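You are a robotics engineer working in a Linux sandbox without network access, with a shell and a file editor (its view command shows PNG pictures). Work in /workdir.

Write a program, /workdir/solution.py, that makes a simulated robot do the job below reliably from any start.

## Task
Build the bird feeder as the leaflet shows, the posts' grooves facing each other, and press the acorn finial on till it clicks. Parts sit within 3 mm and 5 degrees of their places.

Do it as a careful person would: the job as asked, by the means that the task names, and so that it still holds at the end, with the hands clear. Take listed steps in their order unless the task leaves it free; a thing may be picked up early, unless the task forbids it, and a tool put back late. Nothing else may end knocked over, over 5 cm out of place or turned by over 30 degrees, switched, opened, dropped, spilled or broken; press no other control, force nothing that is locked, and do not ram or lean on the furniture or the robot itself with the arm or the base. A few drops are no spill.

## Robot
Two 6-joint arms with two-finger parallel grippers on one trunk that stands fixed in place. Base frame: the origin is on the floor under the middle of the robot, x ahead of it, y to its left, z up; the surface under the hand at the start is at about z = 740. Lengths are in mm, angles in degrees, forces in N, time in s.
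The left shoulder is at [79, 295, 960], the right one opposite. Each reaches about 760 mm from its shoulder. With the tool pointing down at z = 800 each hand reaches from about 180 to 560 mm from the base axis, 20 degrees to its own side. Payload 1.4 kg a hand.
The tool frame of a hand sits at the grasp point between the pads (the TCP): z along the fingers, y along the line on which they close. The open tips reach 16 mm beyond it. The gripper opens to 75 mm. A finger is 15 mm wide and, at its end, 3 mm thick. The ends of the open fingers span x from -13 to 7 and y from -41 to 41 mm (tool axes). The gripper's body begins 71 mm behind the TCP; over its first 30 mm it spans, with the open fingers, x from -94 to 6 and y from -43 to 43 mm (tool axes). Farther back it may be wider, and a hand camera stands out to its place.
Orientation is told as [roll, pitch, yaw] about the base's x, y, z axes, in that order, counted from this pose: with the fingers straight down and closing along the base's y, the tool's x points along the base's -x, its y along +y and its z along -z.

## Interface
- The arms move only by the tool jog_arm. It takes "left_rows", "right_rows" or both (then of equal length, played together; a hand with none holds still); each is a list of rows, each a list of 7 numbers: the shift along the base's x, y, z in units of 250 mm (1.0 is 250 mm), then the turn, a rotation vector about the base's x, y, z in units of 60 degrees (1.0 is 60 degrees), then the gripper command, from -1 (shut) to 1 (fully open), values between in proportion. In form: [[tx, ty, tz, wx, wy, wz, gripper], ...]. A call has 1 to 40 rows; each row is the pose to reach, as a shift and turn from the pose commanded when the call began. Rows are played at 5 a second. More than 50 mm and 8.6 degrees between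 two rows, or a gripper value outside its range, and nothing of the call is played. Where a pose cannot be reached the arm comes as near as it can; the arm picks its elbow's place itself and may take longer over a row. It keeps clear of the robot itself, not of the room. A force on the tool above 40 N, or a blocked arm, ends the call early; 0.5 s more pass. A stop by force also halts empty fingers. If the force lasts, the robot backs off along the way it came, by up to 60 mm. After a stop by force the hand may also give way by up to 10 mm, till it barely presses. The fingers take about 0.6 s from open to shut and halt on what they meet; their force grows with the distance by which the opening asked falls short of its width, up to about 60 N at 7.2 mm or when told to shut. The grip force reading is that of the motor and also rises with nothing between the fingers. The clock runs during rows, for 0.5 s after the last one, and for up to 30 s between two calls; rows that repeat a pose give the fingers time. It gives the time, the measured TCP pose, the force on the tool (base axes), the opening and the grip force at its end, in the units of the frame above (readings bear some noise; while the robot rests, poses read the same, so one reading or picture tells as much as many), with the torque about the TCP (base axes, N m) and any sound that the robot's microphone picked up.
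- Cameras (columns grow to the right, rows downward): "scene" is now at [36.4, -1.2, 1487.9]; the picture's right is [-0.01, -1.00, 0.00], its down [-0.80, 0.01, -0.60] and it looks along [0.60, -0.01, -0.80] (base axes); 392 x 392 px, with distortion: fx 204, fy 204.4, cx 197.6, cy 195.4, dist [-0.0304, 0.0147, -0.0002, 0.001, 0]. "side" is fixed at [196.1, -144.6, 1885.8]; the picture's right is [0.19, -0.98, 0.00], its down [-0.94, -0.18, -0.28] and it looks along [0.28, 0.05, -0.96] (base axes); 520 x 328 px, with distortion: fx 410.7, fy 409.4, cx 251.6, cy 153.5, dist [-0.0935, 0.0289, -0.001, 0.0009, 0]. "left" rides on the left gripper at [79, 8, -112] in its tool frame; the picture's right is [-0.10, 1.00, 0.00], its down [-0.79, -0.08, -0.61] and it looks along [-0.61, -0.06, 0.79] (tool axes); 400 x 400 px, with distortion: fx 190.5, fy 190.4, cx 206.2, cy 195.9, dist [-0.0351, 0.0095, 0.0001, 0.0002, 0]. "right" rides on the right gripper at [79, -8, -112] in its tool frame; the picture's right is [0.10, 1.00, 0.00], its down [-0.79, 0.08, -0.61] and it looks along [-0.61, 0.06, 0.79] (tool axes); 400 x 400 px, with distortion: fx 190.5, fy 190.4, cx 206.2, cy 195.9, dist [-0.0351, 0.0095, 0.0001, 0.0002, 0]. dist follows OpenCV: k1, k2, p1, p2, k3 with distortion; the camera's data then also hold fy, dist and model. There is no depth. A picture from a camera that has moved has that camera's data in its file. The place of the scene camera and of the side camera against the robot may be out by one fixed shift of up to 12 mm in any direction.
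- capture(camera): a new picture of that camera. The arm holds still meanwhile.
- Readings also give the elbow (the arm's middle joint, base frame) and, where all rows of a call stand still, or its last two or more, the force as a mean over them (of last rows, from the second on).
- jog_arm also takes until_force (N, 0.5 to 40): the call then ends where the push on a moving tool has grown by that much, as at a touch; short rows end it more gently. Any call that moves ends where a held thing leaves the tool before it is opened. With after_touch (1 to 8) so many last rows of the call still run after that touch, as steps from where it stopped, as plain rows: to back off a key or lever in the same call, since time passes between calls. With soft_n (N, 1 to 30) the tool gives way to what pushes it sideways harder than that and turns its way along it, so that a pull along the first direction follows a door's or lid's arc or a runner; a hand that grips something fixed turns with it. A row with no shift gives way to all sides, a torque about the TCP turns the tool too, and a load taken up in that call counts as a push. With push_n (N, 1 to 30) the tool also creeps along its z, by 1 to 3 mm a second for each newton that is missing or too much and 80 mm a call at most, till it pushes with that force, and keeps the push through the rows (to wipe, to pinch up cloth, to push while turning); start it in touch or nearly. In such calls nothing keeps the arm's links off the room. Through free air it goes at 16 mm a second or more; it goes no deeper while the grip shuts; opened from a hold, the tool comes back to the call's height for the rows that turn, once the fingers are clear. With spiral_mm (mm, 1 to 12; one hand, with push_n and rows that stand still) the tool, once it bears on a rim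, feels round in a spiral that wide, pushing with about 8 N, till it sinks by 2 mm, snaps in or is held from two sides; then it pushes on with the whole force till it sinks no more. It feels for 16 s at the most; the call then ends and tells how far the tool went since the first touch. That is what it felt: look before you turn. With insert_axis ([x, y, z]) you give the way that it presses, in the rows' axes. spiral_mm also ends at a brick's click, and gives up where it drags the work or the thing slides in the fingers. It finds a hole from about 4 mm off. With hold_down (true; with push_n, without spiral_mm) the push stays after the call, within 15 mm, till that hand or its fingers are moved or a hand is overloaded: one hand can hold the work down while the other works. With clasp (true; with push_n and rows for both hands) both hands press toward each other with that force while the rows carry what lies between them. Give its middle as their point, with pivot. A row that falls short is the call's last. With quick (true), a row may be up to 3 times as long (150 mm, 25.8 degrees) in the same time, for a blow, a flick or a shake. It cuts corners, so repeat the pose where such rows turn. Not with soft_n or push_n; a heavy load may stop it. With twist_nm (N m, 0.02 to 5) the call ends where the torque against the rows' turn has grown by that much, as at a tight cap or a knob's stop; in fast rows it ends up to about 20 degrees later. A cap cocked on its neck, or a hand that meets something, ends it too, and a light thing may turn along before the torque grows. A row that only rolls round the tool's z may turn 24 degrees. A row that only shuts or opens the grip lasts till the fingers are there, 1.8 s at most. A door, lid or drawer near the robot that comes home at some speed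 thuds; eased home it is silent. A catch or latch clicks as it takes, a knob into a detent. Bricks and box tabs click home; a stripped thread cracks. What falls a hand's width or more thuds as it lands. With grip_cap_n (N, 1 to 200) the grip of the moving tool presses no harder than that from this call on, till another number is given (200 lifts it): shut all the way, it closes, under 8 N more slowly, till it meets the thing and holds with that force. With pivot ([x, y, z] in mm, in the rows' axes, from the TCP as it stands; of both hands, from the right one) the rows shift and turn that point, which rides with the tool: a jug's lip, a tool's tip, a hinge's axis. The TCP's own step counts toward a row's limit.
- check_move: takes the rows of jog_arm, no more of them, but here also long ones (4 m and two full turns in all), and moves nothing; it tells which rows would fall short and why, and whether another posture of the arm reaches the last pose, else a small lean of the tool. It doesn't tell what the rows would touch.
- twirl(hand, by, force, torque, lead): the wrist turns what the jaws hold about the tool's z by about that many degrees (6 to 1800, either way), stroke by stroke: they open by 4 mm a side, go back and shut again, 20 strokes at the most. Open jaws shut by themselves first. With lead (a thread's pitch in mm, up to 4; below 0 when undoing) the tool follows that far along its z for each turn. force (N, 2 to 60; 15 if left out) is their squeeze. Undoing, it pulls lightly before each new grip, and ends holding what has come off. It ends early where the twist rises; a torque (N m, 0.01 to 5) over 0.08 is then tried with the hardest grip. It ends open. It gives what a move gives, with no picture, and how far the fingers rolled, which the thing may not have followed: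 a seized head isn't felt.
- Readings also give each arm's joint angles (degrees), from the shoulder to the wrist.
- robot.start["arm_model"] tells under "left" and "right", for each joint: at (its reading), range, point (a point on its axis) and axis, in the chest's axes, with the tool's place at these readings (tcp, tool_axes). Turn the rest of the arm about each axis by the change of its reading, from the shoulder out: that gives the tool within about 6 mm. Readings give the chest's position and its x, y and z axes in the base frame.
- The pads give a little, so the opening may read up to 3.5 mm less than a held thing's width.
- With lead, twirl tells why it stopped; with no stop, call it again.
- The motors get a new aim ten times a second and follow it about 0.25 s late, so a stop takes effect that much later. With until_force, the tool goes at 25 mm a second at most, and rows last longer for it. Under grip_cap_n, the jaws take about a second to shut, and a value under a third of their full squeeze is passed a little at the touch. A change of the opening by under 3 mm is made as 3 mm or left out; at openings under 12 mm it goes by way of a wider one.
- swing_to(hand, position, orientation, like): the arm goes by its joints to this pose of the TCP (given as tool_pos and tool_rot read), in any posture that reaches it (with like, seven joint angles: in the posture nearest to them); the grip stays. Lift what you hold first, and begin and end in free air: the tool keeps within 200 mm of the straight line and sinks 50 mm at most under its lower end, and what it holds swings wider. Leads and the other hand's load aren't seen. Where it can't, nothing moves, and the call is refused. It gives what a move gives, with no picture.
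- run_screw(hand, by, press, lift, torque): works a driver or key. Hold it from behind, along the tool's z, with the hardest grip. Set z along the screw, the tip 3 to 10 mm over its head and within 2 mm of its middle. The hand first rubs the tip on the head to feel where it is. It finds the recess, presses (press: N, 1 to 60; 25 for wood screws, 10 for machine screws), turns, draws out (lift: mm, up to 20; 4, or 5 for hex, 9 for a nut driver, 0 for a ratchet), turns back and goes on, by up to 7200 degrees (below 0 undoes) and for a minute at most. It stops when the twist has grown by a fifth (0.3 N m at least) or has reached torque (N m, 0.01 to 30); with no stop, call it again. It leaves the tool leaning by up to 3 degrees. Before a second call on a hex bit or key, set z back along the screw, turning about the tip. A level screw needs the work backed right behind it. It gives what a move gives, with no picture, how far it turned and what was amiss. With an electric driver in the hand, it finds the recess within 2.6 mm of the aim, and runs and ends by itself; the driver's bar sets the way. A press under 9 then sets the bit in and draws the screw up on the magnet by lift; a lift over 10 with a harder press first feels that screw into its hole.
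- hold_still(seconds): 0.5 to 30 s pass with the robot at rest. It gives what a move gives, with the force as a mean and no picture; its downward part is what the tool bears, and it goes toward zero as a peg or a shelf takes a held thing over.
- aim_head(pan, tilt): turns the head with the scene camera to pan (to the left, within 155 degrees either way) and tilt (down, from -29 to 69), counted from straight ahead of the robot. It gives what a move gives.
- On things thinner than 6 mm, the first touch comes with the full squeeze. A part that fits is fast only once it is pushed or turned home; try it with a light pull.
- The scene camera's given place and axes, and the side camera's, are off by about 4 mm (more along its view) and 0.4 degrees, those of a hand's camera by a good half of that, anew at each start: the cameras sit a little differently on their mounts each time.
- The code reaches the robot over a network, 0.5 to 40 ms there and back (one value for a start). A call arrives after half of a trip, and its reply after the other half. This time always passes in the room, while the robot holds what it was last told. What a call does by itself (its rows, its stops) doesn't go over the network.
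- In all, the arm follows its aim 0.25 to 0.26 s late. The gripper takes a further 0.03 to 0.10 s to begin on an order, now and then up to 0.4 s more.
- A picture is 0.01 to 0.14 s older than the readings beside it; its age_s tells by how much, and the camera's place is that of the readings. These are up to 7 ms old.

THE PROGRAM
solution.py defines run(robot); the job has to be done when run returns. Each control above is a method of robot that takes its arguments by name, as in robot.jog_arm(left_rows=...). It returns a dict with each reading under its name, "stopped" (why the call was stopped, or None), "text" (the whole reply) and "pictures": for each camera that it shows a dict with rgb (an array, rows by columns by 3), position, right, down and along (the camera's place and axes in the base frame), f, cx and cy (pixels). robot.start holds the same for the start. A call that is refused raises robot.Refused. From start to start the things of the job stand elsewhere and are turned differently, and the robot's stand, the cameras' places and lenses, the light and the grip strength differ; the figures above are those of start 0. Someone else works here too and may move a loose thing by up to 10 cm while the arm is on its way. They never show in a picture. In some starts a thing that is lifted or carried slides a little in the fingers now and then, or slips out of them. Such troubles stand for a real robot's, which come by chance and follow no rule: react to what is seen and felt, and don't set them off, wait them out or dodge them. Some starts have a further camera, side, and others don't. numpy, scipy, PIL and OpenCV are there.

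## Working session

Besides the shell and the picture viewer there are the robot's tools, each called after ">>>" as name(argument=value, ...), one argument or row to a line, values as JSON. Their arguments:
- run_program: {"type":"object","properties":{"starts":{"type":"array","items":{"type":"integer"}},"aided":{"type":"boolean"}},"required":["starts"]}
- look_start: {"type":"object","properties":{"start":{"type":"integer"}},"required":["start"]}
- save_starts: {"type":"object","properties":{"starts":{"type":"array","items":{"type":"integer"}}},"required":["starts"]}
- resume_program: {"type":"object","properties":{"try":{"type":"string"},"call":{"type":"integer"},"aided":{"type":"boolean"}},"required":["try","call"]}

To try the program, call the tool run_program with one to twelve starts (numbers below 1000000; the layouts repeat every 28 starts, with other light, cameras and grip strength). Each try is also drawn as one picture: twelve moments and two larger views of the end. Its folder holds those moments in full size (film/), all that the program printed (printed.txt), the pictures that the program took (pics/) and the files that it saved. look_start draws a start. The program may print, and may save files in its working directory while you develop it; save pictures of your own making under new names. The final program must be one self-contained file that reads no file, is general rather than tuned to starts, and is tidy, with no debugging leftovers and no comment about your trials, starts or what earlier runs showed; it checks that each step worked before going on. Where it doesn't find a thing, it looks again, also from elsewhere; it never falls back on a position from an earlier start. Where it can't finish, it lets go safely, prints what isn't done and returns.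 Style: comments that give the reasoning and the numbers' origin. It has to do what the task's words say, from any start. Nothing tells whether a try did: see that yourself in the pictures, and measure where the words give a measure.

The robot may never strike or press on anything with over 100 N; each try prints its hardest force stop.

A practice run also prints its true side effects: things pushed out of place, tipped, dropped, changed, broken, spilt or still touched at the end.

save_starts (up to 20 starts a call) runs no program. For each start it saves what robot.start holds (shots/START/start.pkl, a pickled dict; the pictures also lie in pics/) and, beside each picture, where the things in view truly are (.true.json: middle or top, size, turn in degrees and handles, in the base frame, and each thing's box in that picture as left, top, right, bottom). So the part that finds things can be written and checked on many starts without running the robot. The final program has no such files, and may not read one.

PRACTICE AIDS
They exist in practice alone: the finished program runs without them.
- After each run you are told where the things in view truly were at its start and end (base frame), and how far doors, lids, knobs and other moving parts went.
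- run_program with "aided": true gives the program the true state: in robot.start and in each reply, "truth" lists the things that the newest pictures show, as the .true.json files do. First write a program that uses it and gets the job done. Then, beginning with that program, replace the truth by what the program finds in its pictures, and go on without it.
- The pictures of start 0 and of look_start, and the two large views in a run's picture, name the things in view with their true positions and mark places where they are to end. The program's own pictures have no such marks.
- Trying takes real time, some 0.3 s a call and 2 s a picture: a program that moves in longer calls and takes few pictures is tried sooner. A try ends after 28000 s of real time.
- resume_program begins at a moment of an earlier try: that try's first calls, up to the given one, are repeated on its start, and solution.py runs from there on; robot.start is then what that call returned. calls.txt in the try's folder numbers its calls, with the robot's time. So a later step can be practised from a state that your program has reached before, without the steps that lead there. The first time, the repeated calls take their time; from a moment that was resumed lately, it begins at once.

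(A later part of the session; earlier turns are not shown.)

>>> run_program(
  starts=[192,193,194,195,196,197,198,199,200,201,202,203],
  aided=false,
)

```text
start 192: the program ran to its end; ended at 811 s after 384 calls; force stops 0; side effects: none; picture: runs/051_start192/film.png
truly, at the start (base frame, mm): feeder base middle [446.0, -119.0, 758.0], turned -161.0 degrees; seed cone middle [624.0, -53.0, 758.0], turned 27.0 degrees; grooved post middle [552.0, 224.0, 813.0], turned -102.0 degrees; grooved post middle [539.0, 165.0, 813.0], turned -102.0 degrees; grooved post middle [527.0, 106.0, 813.0], turned -102.0 degrees; grooved post middle [514.0, 48.0, 813.0], turned -102.0 degrees; port wall middle [339.0, 292.0, 797.0], turned 10.0 degrees; window pane middle [360.0, 174.0, 797.0], turned 10.0 degrees; port wall middle [349.0, 233.0, 797.0], turned 10.0 degrees; window pane middle [370.0, 115.0, 797.0], turned 10.0 degrees; top frame middle [344.0, -513.0, 746.0], turned -21.0 degrees; feeder roof middle [637.0, -457.0, 787.0], turned 172.0 degrees; round cupola roof middle [459.0, -290.0, 749.0], turned 83.0 degrees; acorn finial middle [272.0, -222.0, 752.0], turned 112.0 degrees; panel rack middle [354.0, 203.0, 754.0], turned -80.0 degrees; post rack middle [533.0, 136.0, 753.0], turned -102.0 degrees
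truly, at the end (base frame, mm): feeder base middle [446.0, -119.0, 758.0], turned -160.0 degrees; seed cone middle [446.0, -119.0, 782.0], turned 42.0 degrees; grooved post middle [382.0, -88.0, 811.0], turned -70.0 degrees; grooved post middle [477.0, -55.0, 811.0], turned -160.0 degrees; grooved post middle [416.0, -183.0, 811.0], turned 20.0 degrees; grooved post middle [510.0, -149.0, 811.0], turned 109.0 degrees; port wall middle [430.0, -71.0, 813.0], turned 19.0 degrees; window pane middle [399.0, -135.0, 813.0], turned -70.0 degrees; port wall middle [463.0, -166.0, 813.0], turned 20.0 degrees; window pane middle [493.0, -101.0, 813.0], turned -71.0 degrees; top frame middle [446.0, -118.0, 870.0], turned 20.0 degrees; feeder roof middle [446.0, -118.0, 915.0], turned -161.0 degrees; round cupola roof middle [446.0, -118.0, 943.0], turned 97.0 degrees; acorn finial middle [446.0, -118.0, 970.0], turned -161.0 degrees; panel rack middle [354.0, 203.0, 754.0], turned -80.0 degrees
The feeder is built, and the acorn has clicked.

start 193: the program ran to its end; ended at 700 s after 351 calls; force stops 0; side effects: none; picture: runs/051_start193/film.png
truly, at the start (base frame, mm): feeder base middle [496.0, 89.0, 758.0], turned 3.0 degrees; seed cone middle [438.0, -63.0, 758.0], turned -97.0 degrees; grooved post middle [519.0, 468.0, 813.0], turned -82.0 degrees; grooved post middle [528.0, 408.0, 813.0], turned -82.0 degrees; grooved post middle [536.0, 349.0, 813.0], turned -82.0 degrees; grooved post middle [545.0, 290.0, 813.0], turned -82.0 degrees; port wall middle [397.0, 421.0, 797.0], turned -11.0 degrees; window pane middle [375.0, 303.0, 797.0], turned -11.0 degrees; port wall middle [386.0, 362.0, 797.0], turned -11.0 degrees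; window pane middle [363.0, 244.0, 797.0], turned -11.0 degrees; top frame middle [442.0, -285.0, 746.0], turned -79.0 degrees; feeder roof middle [663.0, -239.0, 787.0], turned -37.0 degrees; round cupola roof middle [392.0, -153.0, 749.0], turned -15.0 degrees; acorn finial middle [350.0, 43.0, 752.0], turned 93.0 degrees; panel rack middle [380.0, 332.0, 754.0], turned -101.0 degrees; post rack middle [532.0, 379.0, 753.0], turned -82.0 degrees
truly, at the end (base frame, mm): feeder base middle [494.0, 88.0, 758.0], turned 15.0 degrees; seed cone middle [494.0, 88.0, 782.0], turned -63.0 degrees; grooved post middle [433.0, 123.0, 811.0], turned -75.0 degrees; grooved post middle [459.0, 26.0, 811.0], turned 15.0 degrees; grooved post middle [529.0, 149.0, 811.0], turned -163.0 degrees; grooved post middle [556.0, 53.0, 811.0], turned 105.0 degrees; port wall middle [542.0, 102.0, 813.0], turned -75.0 degrees; window pane middle [480.0, 135.0, 813.0], turned 15.0 degrees; port wall middle [446.0, 75.0, 813.0], turned -74.0 degrees; window pane middle [507.0, 39.0, 813.0], turned 15.0 degrees; top frame middle [494.0, 88.0, 870.0], turned -75.0 degrees; feeder roof middle [494.0, 89.0, 915.0], turned 15.0 degrees; round cupola roof middle [494.0, 89.0, 943.0], turned 20.0 degrees; acorn finial middle [494.0, 89.0, 970.0], turned -45.0 degrees; panel rack middle [380.0, 332.0, 754.0], turned -101.0 degrees; post rack middle [531.0, 379.0, 753.0], turned -82.0 degrees
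The feeder is built, and the acorn has clicked.

start 194: the program ran to its end; ended at 790 s after 379 calls; force stops 0; side effects: none; picture: runs/051_start194/film.png
truly, at the start (base frame, mm): feeder base middle [453.0, -42.0, 758.0], turned -162.0 degrees; seed cone middle [538.0, -215.0, 758.0], turned -102.0 degrees; grooved post middle [496.0, 293.0, 813.0], turned -110.0 degrees; grooved post middle [476.0, 237.0, 813.0], turned -110.0 degrees; grooved post middle [455.0, 180.0, 813.0], turned -110.0 degrees; grooved post middle [434.0, 124.0, 813.0], turned -110.0 degrees; port wall middle [289.0, 311.0, 797.0], turned 6.0 degrees; window pane middle [302.0, 192.0, 797.0], turned 6.0 degrees; port wall middle [295.0, 252.0, 797.0], turned 6.0 degrees; window pane middle [308.0, 132.0, 797.0], turned 6.0 degrees; top frame middle [286.0, -404.0, 746.0], turned -173.0 degrees; feeder roof middle [499.0, -405.0, 787.0], turned 125.0 degrees; round cupola roof middle [258.0, -255.0, 749.0], turned 160.0 degrees; acorn finial middle [471.0, -205.0, 752.0], turned -39.0 degrees; panel rack middle [298.0, 222.0, 754.0], turned -84.0 degrees; post rack middle [465.0, 209.0, 753.0], turned -110.0 degrees
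truly, at the end (base frame, mm): feeder base middle [453.0, -42.0, 758.0], turned -162.0 degrees; seed cone middle [453.0, -42.0, 782.0], turned -77.0 degrees; grooved post middle [390.0, -10.0, 811.0], turned -72.0 degrees; grooved post middle [486.0, 21.0, 811.0], turned -162.0 degrees; grooved post middle [420.0, -106.0, 811.0], turned 18.0 degrees; grooved post middle [516.0, -75.0, 811.0], turned 108.0 degrees; port wall middle [405.0, -57.0, 813.0], turned -73.0 degrees; window pane middle [439.0, 5.0, 813.0], turned 18.0 degrees; port wall middle [501.0, -27.0, 813.0], turned -72.0 degrees; window pane middle [469.0, -90.0, 813.0], turned 18.0 degrees; top frame middle [453.0, -42.0, 870.0], turned 18.0 degrees; feeder roof middle [452.0, -43.0, 915.0], turned -163.0 degrees; round cupola roof middle [452.0, -43.0, 943.0], turned -166.0 degrees; acorn finial middle [452.0, -43.0, 970.0], turned -128.0 degrees; panel rack middle [298.0, 222.0, 754.0], turned -84.0 degrees
Trying again, as the left arm is held up
The feeder is built, and the acorn has clicked.

start 195: the program ran to its end; ended at 806 s after 388 calls; force stops 0; side effects: none; picture: runs/051_start195/film.png
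truly, at the start (base frame, mm): feeder base middle [490.0, -89.0, 758.0], turned -78.0 degrees; seed cone middle [396.0, -335.0, 758.0], turned -178.0 degrees; grooved post middle [712.0, 188.0, 813.0], turned -106.0 degrees; grooved post middle [696.0, 130.0, 813.0], turned -106.0 degrees; grooved post middle [680.0, 72.0, 813.0], turned -106.0 degrees; grooved post middle [663.0, 14.0, 813.0], turned -106.0 degrees; port wall middle [445.0, 266.0, 797.0], turned 24.0 degrees; window pane middle [495.0, 157.0, 797.0], turned 24.0 degrees; port wall middle [470.0, 211.0, 797.0], turned 24.0 degrees; window pane middle [519.0, 102.0, 797.0], turned 24.0 degrees; top frame middle [423.0, -468.0, 746.0], turned 110.0 degrees; feeder roof middle [632.0, -377.0, 787.0], turned -63.0 degrees; round cupola roof middle [439.0, -252.0, 749.0], turned -172.0 degrees; acorn finial middle [717.0, -121.0, 752.0], turned -93.0 degrees; panel rack middle [482.0, 184.0, 754.0], turned -66.0 degrees; post rack middle [688.0, 101.0, 753.0], turned -106.0 degrees
truly, at the end (base frame, mm): feeder base middle [490.0, -89.0, 758.0], turned -78.0 degrees; seed cone middle [489.0, -89.0, 782.0], turned -154.0 degrees; grooved post middle [430.0, -50.0, 811.0], turned -78.0 degrees; grooved post middle [529.0, -30.0, 811.0], turned -168.0 degrees; grooved post middle [451.0, -148.0, 811.0], turned 12.0 degrees; grooved post middle [549.0, -128.0, 811.0], turned 101.0 degrees; port wall middle [440.0, -98.0, 813.0], turned -79.0 degrees; window pane middle [479.0, -40.0, 813.0], turned 12.0 degrees; port wall middle [539.0, -78.0, 813.0], turned -78.0 degrees; window pane middle [499.0, -138.0, 813.0], turned 12.0 degrees; top frame middle [490.0, -89.0, 870.0], turned -168.0 degrees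; feeder roof middle [490.0, -89.0, 915.0], turned -78.0 degrees; round cupola roof middle [490.0, -89.0, 943.0], turned 128.0 degrees; acorn finial middle [490.0, -89.0, 970.0], turned 116.0 degrees
Trying again, as the acorn is not where it was
The feeder is built, and the acorn has clicked.

start 196: the program ran to its end; ended at 775 s after 366 calls; force stops 0; side effects: none; picture: runs/051_start196/film.png
truly, at the start (base frame, mm): feeder base middle [483.0, -33.0, 758.0], turned -1.0 degrees; seed cone middle [563.0, -239.0, 758.0], turned -150.0 degrees; grooved post middle [652.0, 326.0, 813.0], turned -88.0 degrees; grooved post middle [654.0, 266.0, 813.0], turned -88.0 degrees; grooved post middle [656.0, 206.0, 813.0], turned -88.0 degrees; grooved post middle [658.0, 146.0, 813.0], turned -88.0 degrees; port wall middle [366.0, 320.0, 797.0], turned 5.0 degrees; window pane middle [377.0, 200.0, 797.0], turned 5.0 degrees; port wall middle [372.0, 260.0, 797.0], turned 5.0 degrees; window pane middle [383.0, 141.0, 797.0], turned 5.0 degrees; top frame middle [487.0, -485.0, 746.0], turned -113.0 degrees; feeder roof middle [709.0, -407.0, 787.0], turned 60.0 degrees; round cupola roof middle [420.0, -267.0, 749.0], turned -95.0 degrees; acorn finial middle [623.0, -171.0, 752.0], turned -22.0 degrees; panel rack middle [374.0, 230.0, 754.0], turned -85.0 degrees; post rack middle [655.0, 236.0, 753.0], turned -88.0 degrees
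truly, at the end (base frame, mm): feeder base middle [443.0, -34.0, 758.0], turned 11.0 degrees; seed cone middle [444.0, -34.0, 782.0], turned -101.0 degrees; grooved post middle [385.0, 6.0, 811.0], turned -78.0 degrees; grooved post middle [404.0, -92.0, 811.0], turned 11.0 degrees; grooved post middle [483.0, 26.0, 811.0], turned -169.0 degrees; grooved post middle [502.0, -73.0, 811.0], turned 101.0 degrees; port wall middle [435.0, 16.0, 813.0], turned 10.0 degrees; window pane middle [395.0, -42.0, 813.0], turned -79.0 degrees; port wall middle [453.0, -83.0, 813.0], turned 11.0 degrees; window pane middle [492.0, -23.0, 813.0], turned -79.0 degrees; top frame middle [444.0, -33.0, 870.0], turned -79.0 degrees; feeder roof middle [444.0, -33.0, 915.0], turned 101.0 degrees; round cupola roof middle [443.0, -33.0, 943.0], turned -66.0 degrees; acorn finial middle [444.0, -33.0, 970.0], turned -120.0 degrees; panel rack middle [374.0, 230.0, 754.0], turned -85.0 degrees
The feeder is built, and the acorn has clicked.

start 197: the program ran to its end; ended at 935 s after 453 calls; force stops 0; side effects: none; picture: runs/051_start197/film.png
truly, at the start (base frame, mm): feeder base middle [420.0, -60.0, 758.0], turned -1.0 degrees; seed cone middle [570.0, 86.0, 758.0], turned -31.0 degrees; grooved post middle [475.0, 438.0, 813.0], turned -76.0 degrees; grooved post middle [490.0, 380.0, 813.0], turned -76.0 degrees; grooved post middle [504.0, 322.0, 813.0], turned -76.0 degrees; grooved post middle [519.0, 264.0, 813.0], turned -76.0 degrees; port wall middle [356.0, 350.0, 797.0], turned -4.0 degrees; window pane middle [348.0, 230.0, 797.0], turned -4.0 degrees; port wall middle [352.0, 290.0, 797.0], turned -4.0 degrees; window pane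 middle [343.0, 170.0, 797.0], turned -4.0 degrees; top frame middle [400.0, -289.0, 746.0], turned 5.0 degrees; feeder roof middle [678.0, -262.0, 787.0], turned 72.0 degrees; round cupola roof middle [613.0, -87.0, 749.0], turned 11.0 degrees; acorn finial middle [620.0, 3.0, 752.0], turned -60.0 degrees; panel rack middle [350.0, 260.0, 754.0], turned -94.0 degrees; post rack middle [497.0, 351.0, 753.0], turned -76.0 degrees
truly, at the end (base frame, mm): feeder base middle [420.0, -60.0, 758.0], turned -1.0 degrees; seed cone middle [420.0, -60.0, 782.0], turned -53.0 degrees; grooved post middle [371.0, -9.0, 811.0], turned -91.0 degrees; grooved post middle [369.0, -110.0, 811.0], turned -1.0 degrees; grooved post middle [472.0, -11.0, 811.0], turned 179.0 degrees; grooved post middle [470.0, -111.0, 811.0], turned 88.0 degrees; port wall middle [370.0, -60.0, 813.0], turned -91.0 degrees; window pane middle [421.0, -10.0, 813.0], turned -1.0 degrees; port wall middle [470.0, -62.0, 813.0], turned -91.0 degrees; window pane middle [420.0, -110.0, 813.0], turned -1.0 degrees; top frame middle [420.0, -60.0, 870.0], turned -1.0 degrees; feeder roof middle [420.0, -61.0, 915.0], turned 89.0 degrees; round cupola roof middle [419.0, -61.0, 943.0], turned 47.0 degrees; acorn finial middle [420.0, -61.0, 970.0], turned 173.0 degrees; panel rack middle [350.0, 260.0, 754.0], turned -94.0 degrees; post rack middle [496.0, 351.0, 753.0], turned -76.0 degrees
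Trying again, as the pane is not where it was
Trying again, as the acorn is not where it was
Trying again, as the acorn is not where it was
Trying again, as the acorn is not where it was
Trying again, as the acorn does not click
Trying again, as the acorn does not click
Trying again, as the acorn does not click
Trying again, as the acorn is not where it was
The feeder is built, and the acorn has clicked.

start 198: the program ran to its end; ended at 650 s after 301 calls; force stops 0; side effects: none; picture: runs/051_start198/film.png
truly, at the start (base frame, mm): feeder base middle [376.0, -16.0, 758.0], turned 116.0 degrees; seed cone middle [516.0, -189.0, 758.0], turned 18.0 degrees; grooved post middle [437.0, 346.0, 813.0], turned -81.0 degrees; grooved post middle [446.0, 287.0, 813.0], turned -81.0 degrees; grooved post middle [455.0, 227.0, 813.0], turned -81.0 degrees; grooved post middle [464.0, 168.0, 813.0], turned -81.0 degrees; port wall middle [311.0, 357.0, 797.0], turned -17.0 degrees; window pane middle [276.0, 242.0, 797.0], turned -17.0 degrees; port wall middle [293.0, 299.0, 797.0], turned -17.0 degrees; window pane middle [259.0, 184.0, 797.0], turned -17.0 degrees; top frame middle [326.0, -362.0, 746.0], turned 77.0 degrees; feeder roof middle [539.0, -450.0, 787.0], turned -101.0 degrees; round cupola roof middle [403.0, -232.0, 749.0], turned 15.0 degrees; acorn finial middle [527.0, 27.0, 752.0], turned -88.0 degrees; panel rack middle [285.0, 270.0, 754.0], turned -107.0 degrees; post rack middle [451.0, 257.0, 753.0], turned -81.0 degrees
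truly, at the end (base frame, mm): feeder base middle [376.0, -16.0, 758.0], turned 116.0 degrees; seed cone middle [376.0, -16.0, 782.0], turned 36.0 degrees; grooved post middle [309.0, 7.0, 811.0], turned -62.0 degrees; grooved post middle [399.0, 52.0, 811.0], turned -154.0 degrees; grooved post middle [444.0, -39.0, 811.0], turned 116.0 degrees; grooved post middle [354.0, -83.0, 811.0], turned 26.0 degrees; port wall middle [398.0, -61.0, 813.0], turned 27.0 degrees; window pane middle [332.0, -38.0, 813.0], turned -64.0 degrees; port wall middle [353.0, 29.0, 813.0], turned -154.0 degrees; window pane middle [422.0, 6.0, 813.0], turned -64.0 degrees; top frame middle [376.0, -16.0, 870.0], turned -153.0 degrees; feeder roof middle [377.0, -17.0, 915.0], turned -63.0 degrees; round cupola roof middle [377.0, -16.0, 943.0], turned 48.0 degrees; acorn finial middle [377.0, -17.0, 970.0], turned -167.0 degrees; panel rack middle [285.0, 270.0, 754.0], turned -107.0 degrees; post rack middle [450.0, 257.0, 753.0], turned -81.0 degrees
Trying again, as the roof is not where it was
The feeder is built, and the acorn has clicked.

start 199: the program ran to its end; ended at 752 s after 358 calls; force stops 0; side effects: none; picture: runs/051_start199/film.png
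truly, at the start (base frame, mm): feeder base middle [519.0, -35.0, 758.0], turned 179.0 degrees; seed cone middle [340.0, -59.0, 758.0], turned 132.0 degrees; grooved post middle [627.0, 308.0, 813.0], turned -111.0 degrees; grooved post middle [606.0, 252.0, 813.0], turned -111.0 degrees; grooved post middle [584.0, 197.0, 813.0], turned -111.0 degrees; grooved post middle [562.0, 141.0, 813.0], turned -111.0 degrees; port wall middle [447.0, 315.0, 797.0], turned -5.0 degrees; window pane middle [437.0, 195.0, 797.0], turned -5.0 degrees; port wall middle [442.0, 255.0, 797.0], turned -5.0 degrees; window pane middle [432.0, 136.0, 797.0], turned -5.0 degrees; top frame middle [345.0, -335.0, 746.0], turned 95.0 degrees; feeder roof middle [542.0, -489.0, 787.0], turned -9.0 degrees; round cupola roof middle [531.0, -223.0, 749.0], turned -140.0 degrees; acorn finial middle [469.0, -356.0, 752.0], turned -177.0 degrees; panel rack middle [440.0, 225.0, 754.0], turned -95.0 degrees; post rack middle [595.0, 225.0, 753.0], turned -111.0 degrees
truly, at the end (base frame, mm): feeder base middle [479.0, -36.0, 758.0], turned -169.0 degrees; grooved post middle [420.0, 4.0, 811.0], turned -77.0 degrees; grooved post middle [440.0, -94.0, 811.0], turned 10.0 degrees; grooved post middle [519.0, 24.0, 811.0], turned -169.0 degrees; grooved post middle [538.0, -75.0, 811.0], turned 101.0 degrees; port wall middle [488.0, -85.0, 813.0], turned 12.0 degrees; window pane middle [529.0, -25.0, 813.0], turned -79.0 degrees; port wall middle [469.0, 14.0, 813.0], turned 11.0 degrees; window pane middle [430.0, -44.0, 813.0], turned -79.0 degrees; top frame middle [478.0, -35.0, 870.0], turned 101.0 degrees; feeder roof middle [478.0, -35.0, 915.0], turned 11.0 degrees; round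 cupola roof middle [477.0, -35.0, 943.0], turned -104.0 degrees; acorn finial middle [478.0, -35.0, 970.0], turned -153.0 degrees; panel rack middle [439.0, 225.0, 754.0], turned -95.0 degrees
The feeder is built, and the acorn has clicked.

start 200: the program ran to its end; ended at 721 s after 339 calls; force stops 0; side effects: none; picture: runs/051_start200/film.png
truly, at the start (base frame, mm): feeder base middle [446.0, -40.0, 758.0], turned -1.0 degrees; seed cone middle [628.0, -173.0, 758.0], turned -121.0 degrees; grooved post middle [606.0, 275.0, 813.0], turned -78.0 degrees; grooved post middle [619.0, 216.0, 813.0], turned -78.0 degrees; grooved post middle [631.0, 158.0, 813.0], turned -78.0 degrees; grooved post middle [643.0, 99.0, 813.0], turned -78.0 degrees; port wall middle [376.0, 327.0, 797.0], turned -10.0 degrees; window pane middle [355.0, 208.0, 797.0], turned -10.0 degrees; port wall middle [365.0, 267.0, 797.0], turned -10.0 degrees; window pane middle [345.0, 149.0, 797.0], turned -10.0 degrees; top frame middle [459.0, -355.0, 746.0], turned -112.0 degrees; feeder roof middle [716.0, -363.0, 787.0], turned -126.0 degrees; round cupola roof middle [361.0, -196.0, 749.0], turned -124.0 degrees; acorn finial middle [592.0, -41.0, 752.0], turned -1.0 degrees; panel rack middle [360.0, 238.0, 754.0], turned -100.0 degrees; post rack middle [625.0, 187.0, 753.0], turned -78.0 degrees
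truly, at the end (base frame, mm): feeder base middle [446.0, -40.0, 758.0], turned -1.0 degrees; seed cone middle [446.0, -40.0, 782.0], turned -103.0 degrees; grooved post middle [495.0, -91.0, 811.0], turned 88.0 degrees; grooved post middle [497.0, 9.0, 811.0], turned 180.0 degrees; grooved post middle [395.0, -90.0, 811.0], turned -1.0 degrees; grooved post middle [397.0, 11.0, 811.0], turned -92.0 degrees; port wall middle [496.0, -42.0, 813.0], turned -91.0 degrees; window pane middle [447.0, 10.0, 813.0], turned -1.0 degrees; port wall middle [396.0, -40.0, 813.0], turned -91.0 degrees; window pane middle [445.0, -91.0, 813.0], turned -1.0 degrees; top frame middle [447.0, -41.0, 870.0], turned -91.0 degrees; feeder roof middle [447.0, -41.0, 915.0], turned -92.0 degrees; round cupola roof middle [447.0, -42.0, 943.0], turned -166.0 degrees; acorn finial middle [447.0, -41.0, 970.0], turned -158.0 degrees; panel rack middle [360.0, 238.0, 754.0], turned -100.0 degrees
The feeder is built, and the acorn has clicked.

start 201: the program ran to its end; ended at 879 s after 429 calls; force stops 0; side effects: none; picture: runs/051_start201/film.png
truly, at the start (base frame, mm): feeder base middle [409.0, -7.0, 758.0], turned -152.0 degrees; seed cone middle [509.0, -185.0, 758.0], turned 19.0 degrees; grooved post middle [634.0, 346.0, 813.0], turned -87.0 degrees; grooved post middle [638.0, 286.0, 813.0], turned -87.0 degrees; grooved post middle [641.0, 226.0, 813.0], turned -87.0 degrees; grooved post middle [645.0, 166.0, 813.0], turned -87.0 degrees; port wall middle [466.0, 406.0, 797.0], turned -4.0 degrees; window pane middle [457.0, 286.0, 797.0], turned -4.0 degrees; port wall middle [461.0, 346.0, 797.0], turned -4.0 degrees; window pane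 middle [453.0, 226.0, 797.0], turned -4.0 degrees; top frame middle [347.0, -341.0, 746.0], turned 179.0 degrees; feeder roof middle [562.0, -425.0, 787.0], turned -88.0 degrees; round cupola roof middle [604.0, -55.0, 749.0], turned -92.0 degrees; acorn finial middle [566.0, -273.0, 752.0], turned 94.0 degrees; panel rack middle [459.0, 316.0, 754.0], turned -94.0 degrees
truly, at the end (base frame, mm): feeder base middle [409.0, -7.0, 758.0], turned -152.0 degrees; seed cone middle [409.0, -7.0, 782.0], turned 52.0 degrees; grooved post middle [341.0, 14.0, 811.0], turned -62.0 degrees; grooved post middle [430.0, 61.0, 811.0], turned -152.0 degrees; grooved post middle [389.0, -74.0, 811.0], turned 26.0 degrees; grooved post middle [477.0, -27.0, 811.0], turned 118.0 degrees; port wall middle [385.0, 38.0, 813.0], turned 28.0 degrees; window pane middle [366.0, -30.0, 813.0], turned -62.0 degrees; port wall middle [432.0, -51.0, 813.0], turned 28.0 degrees; window pane middle [454.0, 18.0, 813.0], turned -62.0 degrees; top frame middle [409.0, -6.0, 870.0], turned -152.0 degrees; feeder roof middle [409.0, -6.0, 915.0], turned -62.0 degrees; round cupola roof middle [409.0, -7.0, 943.0], turned -65.0 degrees; acorn finial middle [523.0, -439.0, 758.0], turned 20.0 degrees; panel rack middle [459.0, 316.0, 754.0], turned -94.0 degrees
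Trying again, as the acorn is not where it was
Trying again, as the acorn is not where it was
Trying again, as the acorn is not where it was
Trying again, as the acorn is not where it was
Trying again, as the acorn is not where it was
Trying again, as the acorn is not where it was
Trying again, as the acorn is not where it was
Trying again, as the acorn is not where it was
Trying again, as the acorn is not where it was
Giving up, as the acorn is not where it was. Not done: acorn, the acorn's click

start 202: the program ran to its end; ended at 713 s after 344 calls; force stops 0; side effects: none; picture: runs/051_start202/film.png
truly, at the start (base frame, mm): feeder base middle [345.0, -49.0, 758.0], turned 93.0 degrees; seed cone middle [448.0, -204.0, 758.0], turned 166.0 degrees; grooved post middle [612.0, 251.0, 813.0], turned -96.0 degrees; grooved post middle [606.0, 192.0, 813.0], turned -96.0 degrees; grooved post middle [599.0, 132.0, 813.0], turned -96.0 degrees; grooved post middle [593.0, 73.0, 813.0], turned -96.0 degrees; port wall middle [421.0, 299.0, 797.0], turned -26.0 degrees; window pane middle [368.0, 191.0, 797.0], turned -26.0 degrees; port wall middle [394.0, 245.0, 797.0], turned -26.0 degrees; window pane middle [342.0, 137.0, 797.0], turned -26.0 degrees; top frame middle [357.0, -432.0, 746.0], turned 73.0 degrees; feeder roof middle [545.0, -372.0, 787.0], turned 171.0 degrees; round cupola roof middle [328.0, -282.0, 749.0], turned -79.0 degrees; acorn finial middle [526.0, -240.0, 752.0], turned -66.0 degrees; panel rack middle [381.0, 218.0, 754.0], turned -116.0 degrees; post rack middle [603.0, 162.0, 753.0], turned -96.0 degrees
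truly, at the end (base frame, mm): feeder base middle [345.0, -49.0, 758.0], turned 93.0 degrees; seed cone middle [345.0, -50.0, 782.0], turned -170.0 degrees; grooved post middle [293.0, -2.0, 811.0], turned -87.0 degrees; grooved post middle [298.0, -101.0, 811.0], turned 3.0 degrees; grooved post middle [393.0, 4.0, 811.0], turned -177.0 degrees; grooved post middle [398.0, -96.0, 811.0], turned 93.0 degrees; port wall middle [348.0, -98.0, 813.0], turned 3.0 degrees; window pane middle [395.0, -46.0, 813.0], turned -87.0 degrees; port wall middle [344.0, 1.0, 813.0], turned 3.0 degrees; window pane middle [295.0, -51.0, 813.0], turned -86.0 degrees; top frame middle [345.0, -49.0, 870.0], turned 93.0 degrees; feeder roof middle [345.0, -50.0, 915.0], turned -176.0 degrees; round cupola roof middle [345.0, -50.0, 943.0], turned -96.0 degrees; acorn finial middle [345.0, -50.0, 970.0], turned -131.0 degrees; panel rack middle [381.0, 218.0, 754.0], turned -116.0 degrees
The feeder is built, and the acorn has clicked.

start 203: the program ran to its end; ended at 710 s after 338 calls; force stops 0; side effects: none; picture: runs/051_start203/film.png
truly, at the start (base frame, mm): feeder base middle [455.0, -34.0, 758.0], turned 90.0 degrees; seed cone middle [276.0, -154.0, 758.0], turned -120.0 degrees; grooved post middle [504.0, 402.0, 813.0], turned -72.0 degrees; grooved post middle [523.0, 345.0, 813.0], turned -72.0 degrees; grooved post middle [542.0, 288.0, 813.0], turned -72.0 degrees; grooved post middle [560.0, 231.0, 813.0], turned -72.0 degrees; port wall middle [349.0, 340.0, 797.0], turned 0.0 degrees; window pane middle [349.0, 220.0, 797.0], turned 0.0 degrees; port wall middle [349.0, 280.0, 797.0], turned 0.0 degrees; window pane middle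 [350.0, 160.0, 797.0], turned 0.0 degrees; top frame middle [307.0, -392.0, 746.0], turned 65.0 degrees; feeder roof middle [523.0, -449.0, 787.0], turned -107.0 degrees; round cupola roof middle [516.0, -296.0, 749.0], turned -120.0 degrees; acorn finial middle [292.0, 61.0, 752.0], turned -137.0 degrees; panel rack middle [349.0, 250.0, 754.0], turned -90.0 degrees; post rack middle [532.0, 316.0, 753.0], turned -72.0 degrees
truly, at the end (base frame, mm): feeder base middle [455.0, -34.0, 758.0], turned 90.0 degrees; seed cone middle [455.0, -33.0, 782.0], turned -79.0 degrees; grooved post middle [405.0, 17.0, 811.0], turned -90.0 degrees; grooved post middle [505.0, 16.0, 811.0], turned 180.0 degrees; grooved post middle [504.0, -85.0, 811.0], turned 89.0 degrees; grooved post middle [404.0, -84.0, 811.0], turned 0.0 degrees; port wall middle [404.0, -33.0, 813.0], turned -90.0 degrees; window pane middle [454.0, 16.0, 813.0], turned 0.0 degrees; port wall middle [505.0, -35.0, 813.0], turned -91.0 degrees; window pane middle [454.0, -85.0, 813.0], turned -1.0 degrees; top frame middle [454.0, -34.0, 870.0], turned 180.0 degrees; feeder roof middle [454.0, -33.0, 915.0], turned -90.0 degrees; round cupola roof middle [453.0, -34.0, 943.0], turned -79.0 degrees; acorn finial middle [454.0, -33.0, 970.0], turned -86.0 degrees; panel rack middle [349.0, 250.0, 754.0], turned -90.0 degrees
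Trying again, as the acorn is not where it was
The feeder is built, and the acorn has clicked.
```

View /workdir/runs/051_start201/film.png

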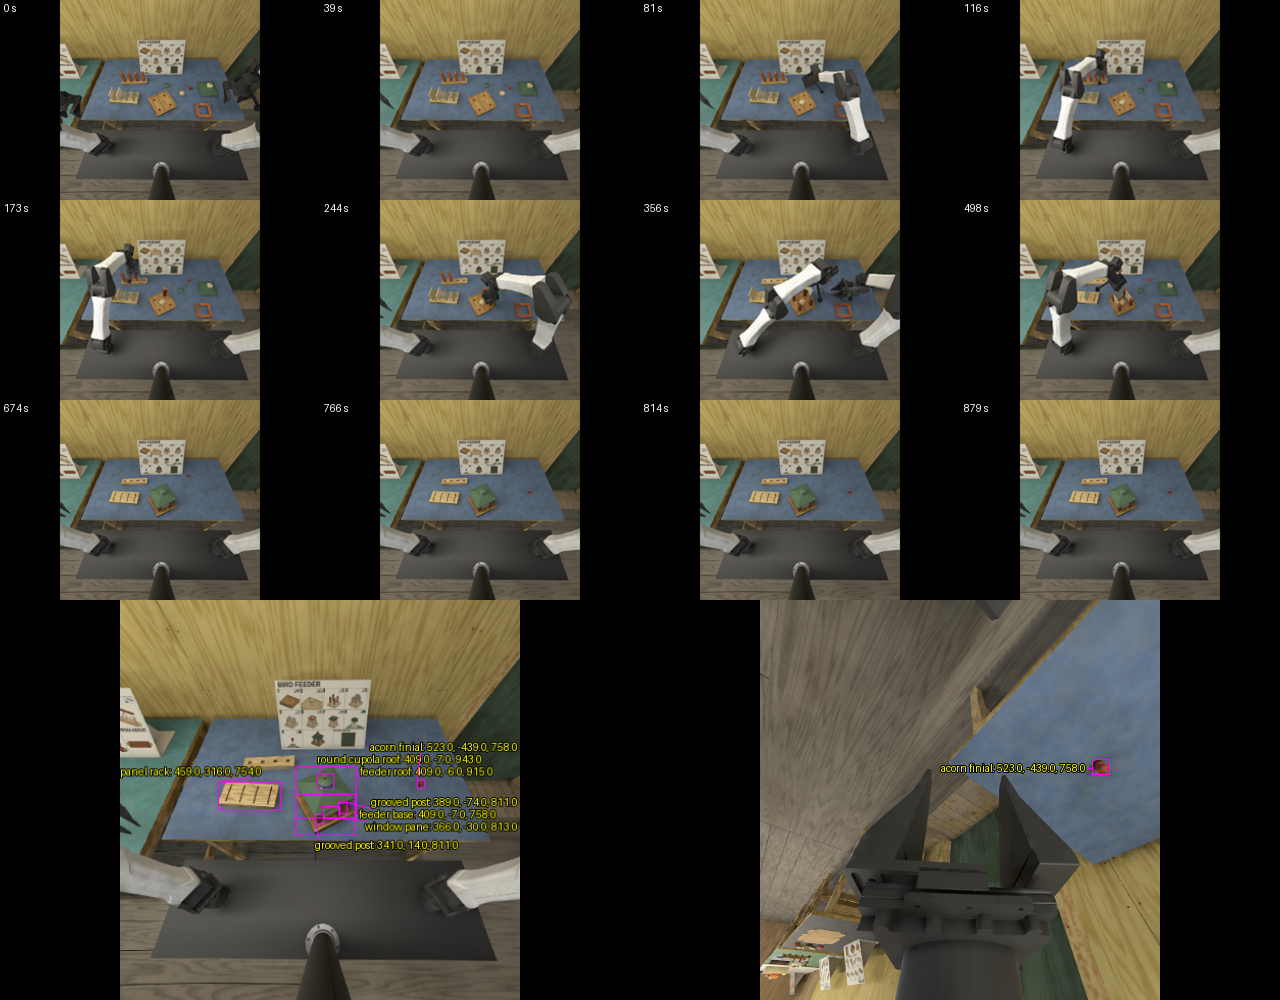

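```bash
cd /workdir; ls runs/051_start201 runs/051_start201/film; ls runs/051_start201/pics | tail -40; tail -120 runs/051_start201/calls.txt | cut -c1-170
```

```text
runs/051_start201:
calls.txt
film
film.png
pics
printed.txt
solution.py

runs/051_start201/film:
00_0s.png
01_39s.png
02_81s.png
03_116s.png
04_173s.png
05_244s.png
06_356s.png
07_498s.png
08_674s.png
09_766s.png
10_814s.png
11_879s.png
421_right.json
421_right.png
431_scene.json
431_scene.png
433_right.json
433_right.png
436_right.json
436_right.png
439_scene.json
439_scene.png
441_right.json
441_right.png
443_right.json
443_right.png
446_scene.json
446_scene.png
448_right.json
448_right.png
450_right.json
450_right.png
453_scene.json
453_scene.png
455_right.json
455_right.png
457_right.json
457_right.png
461_right.json
461_right.png
464_scene.json
464_scene.png
466_right.json
466_right.png
468_right.json
468_right.png
471_scene.json
471_scene.png
473_right.json
473_right.png
475_right.json
475_right.png
310 618.3 s jog_arm
311 619.5 s jog_arm
312 621.0 s jog_arm
313 622.7 s jog_arm
314 631.3 s jog_arm
315 632.2 s jog_arm
316 632.3 s capture
317 633.7 s jog_arm
318 633.7 s capture
319 636.7 s jog_arm
320 638.6 s jog_arm
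321 640.1 s jog_arm
322 641.8 s jog_arm
323 641.9 s capture
324 652.8 s jog_arm
325 652.8 s capture
326 654.7 s jog_arm
327 654.8 s capture
328 656.3 s jog_arm
329 657.6 s jog_arm
330 658.7 s jog_arm
331 659.9 s jog_arm
332 661.4 s jog_arm
333 662.9 s jog_arm
334 665.7 s jog_arm
335 667.4 s jog_arm
336 672.1 s jog_arm
337 673.8 s jog_arm
338 673.8 s capture
339 678.8 s jog_arm
340 680.5 s jog_arm
341 680.5 s capture
342 688.0 s jog_arm
343 688.0 s capture
344 689.6 s jog_arm
345 690.9 s jog_arm
346 692.2 s jog_arm
347 693.3 s jog_arm
348 693.3 s capture
349 695.1 s jog_arm
350 696.2 s jog_arm
351 697.6 s jog_arm
352 698.9 s jog_arm
353 700.5 s jog_arm
354 702.2 s jog_arm
355 710.9 s jog_arm
356 710.9 s capture
357 713.1 s jog_arm
358 714.6 s jog_arm
359 716.4 s jog_arm
360 716.4 s capture
361 718.4 s jog_arm
362 718.4 s capture
363 723.0 s jog_arm
364 724.7 s jog_arm
365 724.7 s capture
366 726.1 s jog_arm
367 732.9 s jog_arm
368 732.9 s capture
369 736.7 s jog_arm
370 736.7 s capture
371 748.0 s jog_arm
372 748.0 s capture
373 749.6 s jog_arm
374 749.6 s capture
375 751.0 s jog_arm
376 752.1 s jog_arm
377 753.2 s jog_arm
378 754.7 s jog_arm
379 756.2 s jog_arm
380 758.0 s jog_arm
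381 760.8 s jog_arm
382 764.2 s jog_arm
383 765.9 s jog_arm
384 765.9 s capture
385 769.7 s jog_arm
386 769.7 s capture
387 773.1 s jog_arm
388 774.9 s jog_arm
389 774.9 s capture
390 778.5 s jog_arm
391 780.2 s jog_arm
392 780.3 s capture
393 784.0 s jog_arm
394 784.0 s capture
395 787.4 s jog_arm
396 787.5 s capture
397 791.1 s jog_arm
398 792.8 s jog_arm
399 792.9 s capture
400 796.6 s jog_arm
401 796.6 s capture
402 808.5 s jog_arm
403 808.5 s capture
404 810.6 s jog_arm
405 814.0 s jog_arm
406 814.0 s capture
407 817.7 s jog_arm
408 817.8 s capture
409 828.3 s jog_arm
410 828.3 s capture
411 829.7 s jog_arm
412 830.8 s jog_arm
413 831.9 s jog_arm
414 831.9 s capture
415 834.1 s jog_arm
416 837.5 s jog_arm
417 837.5 s capture
418 841.3 s jog_arm
419 841.3 s capture
420 853.3 s jog_arm
421 853.4 s capture
422 857.0 s jog_arm
423 858.8 s jog_arm
424 858.8 s capture
425 862.5 s jog_arm
426 862.5 s capture
427 875.4 s jog_arm
428 875.4 s capture
429 879.1 s jog_arm
```

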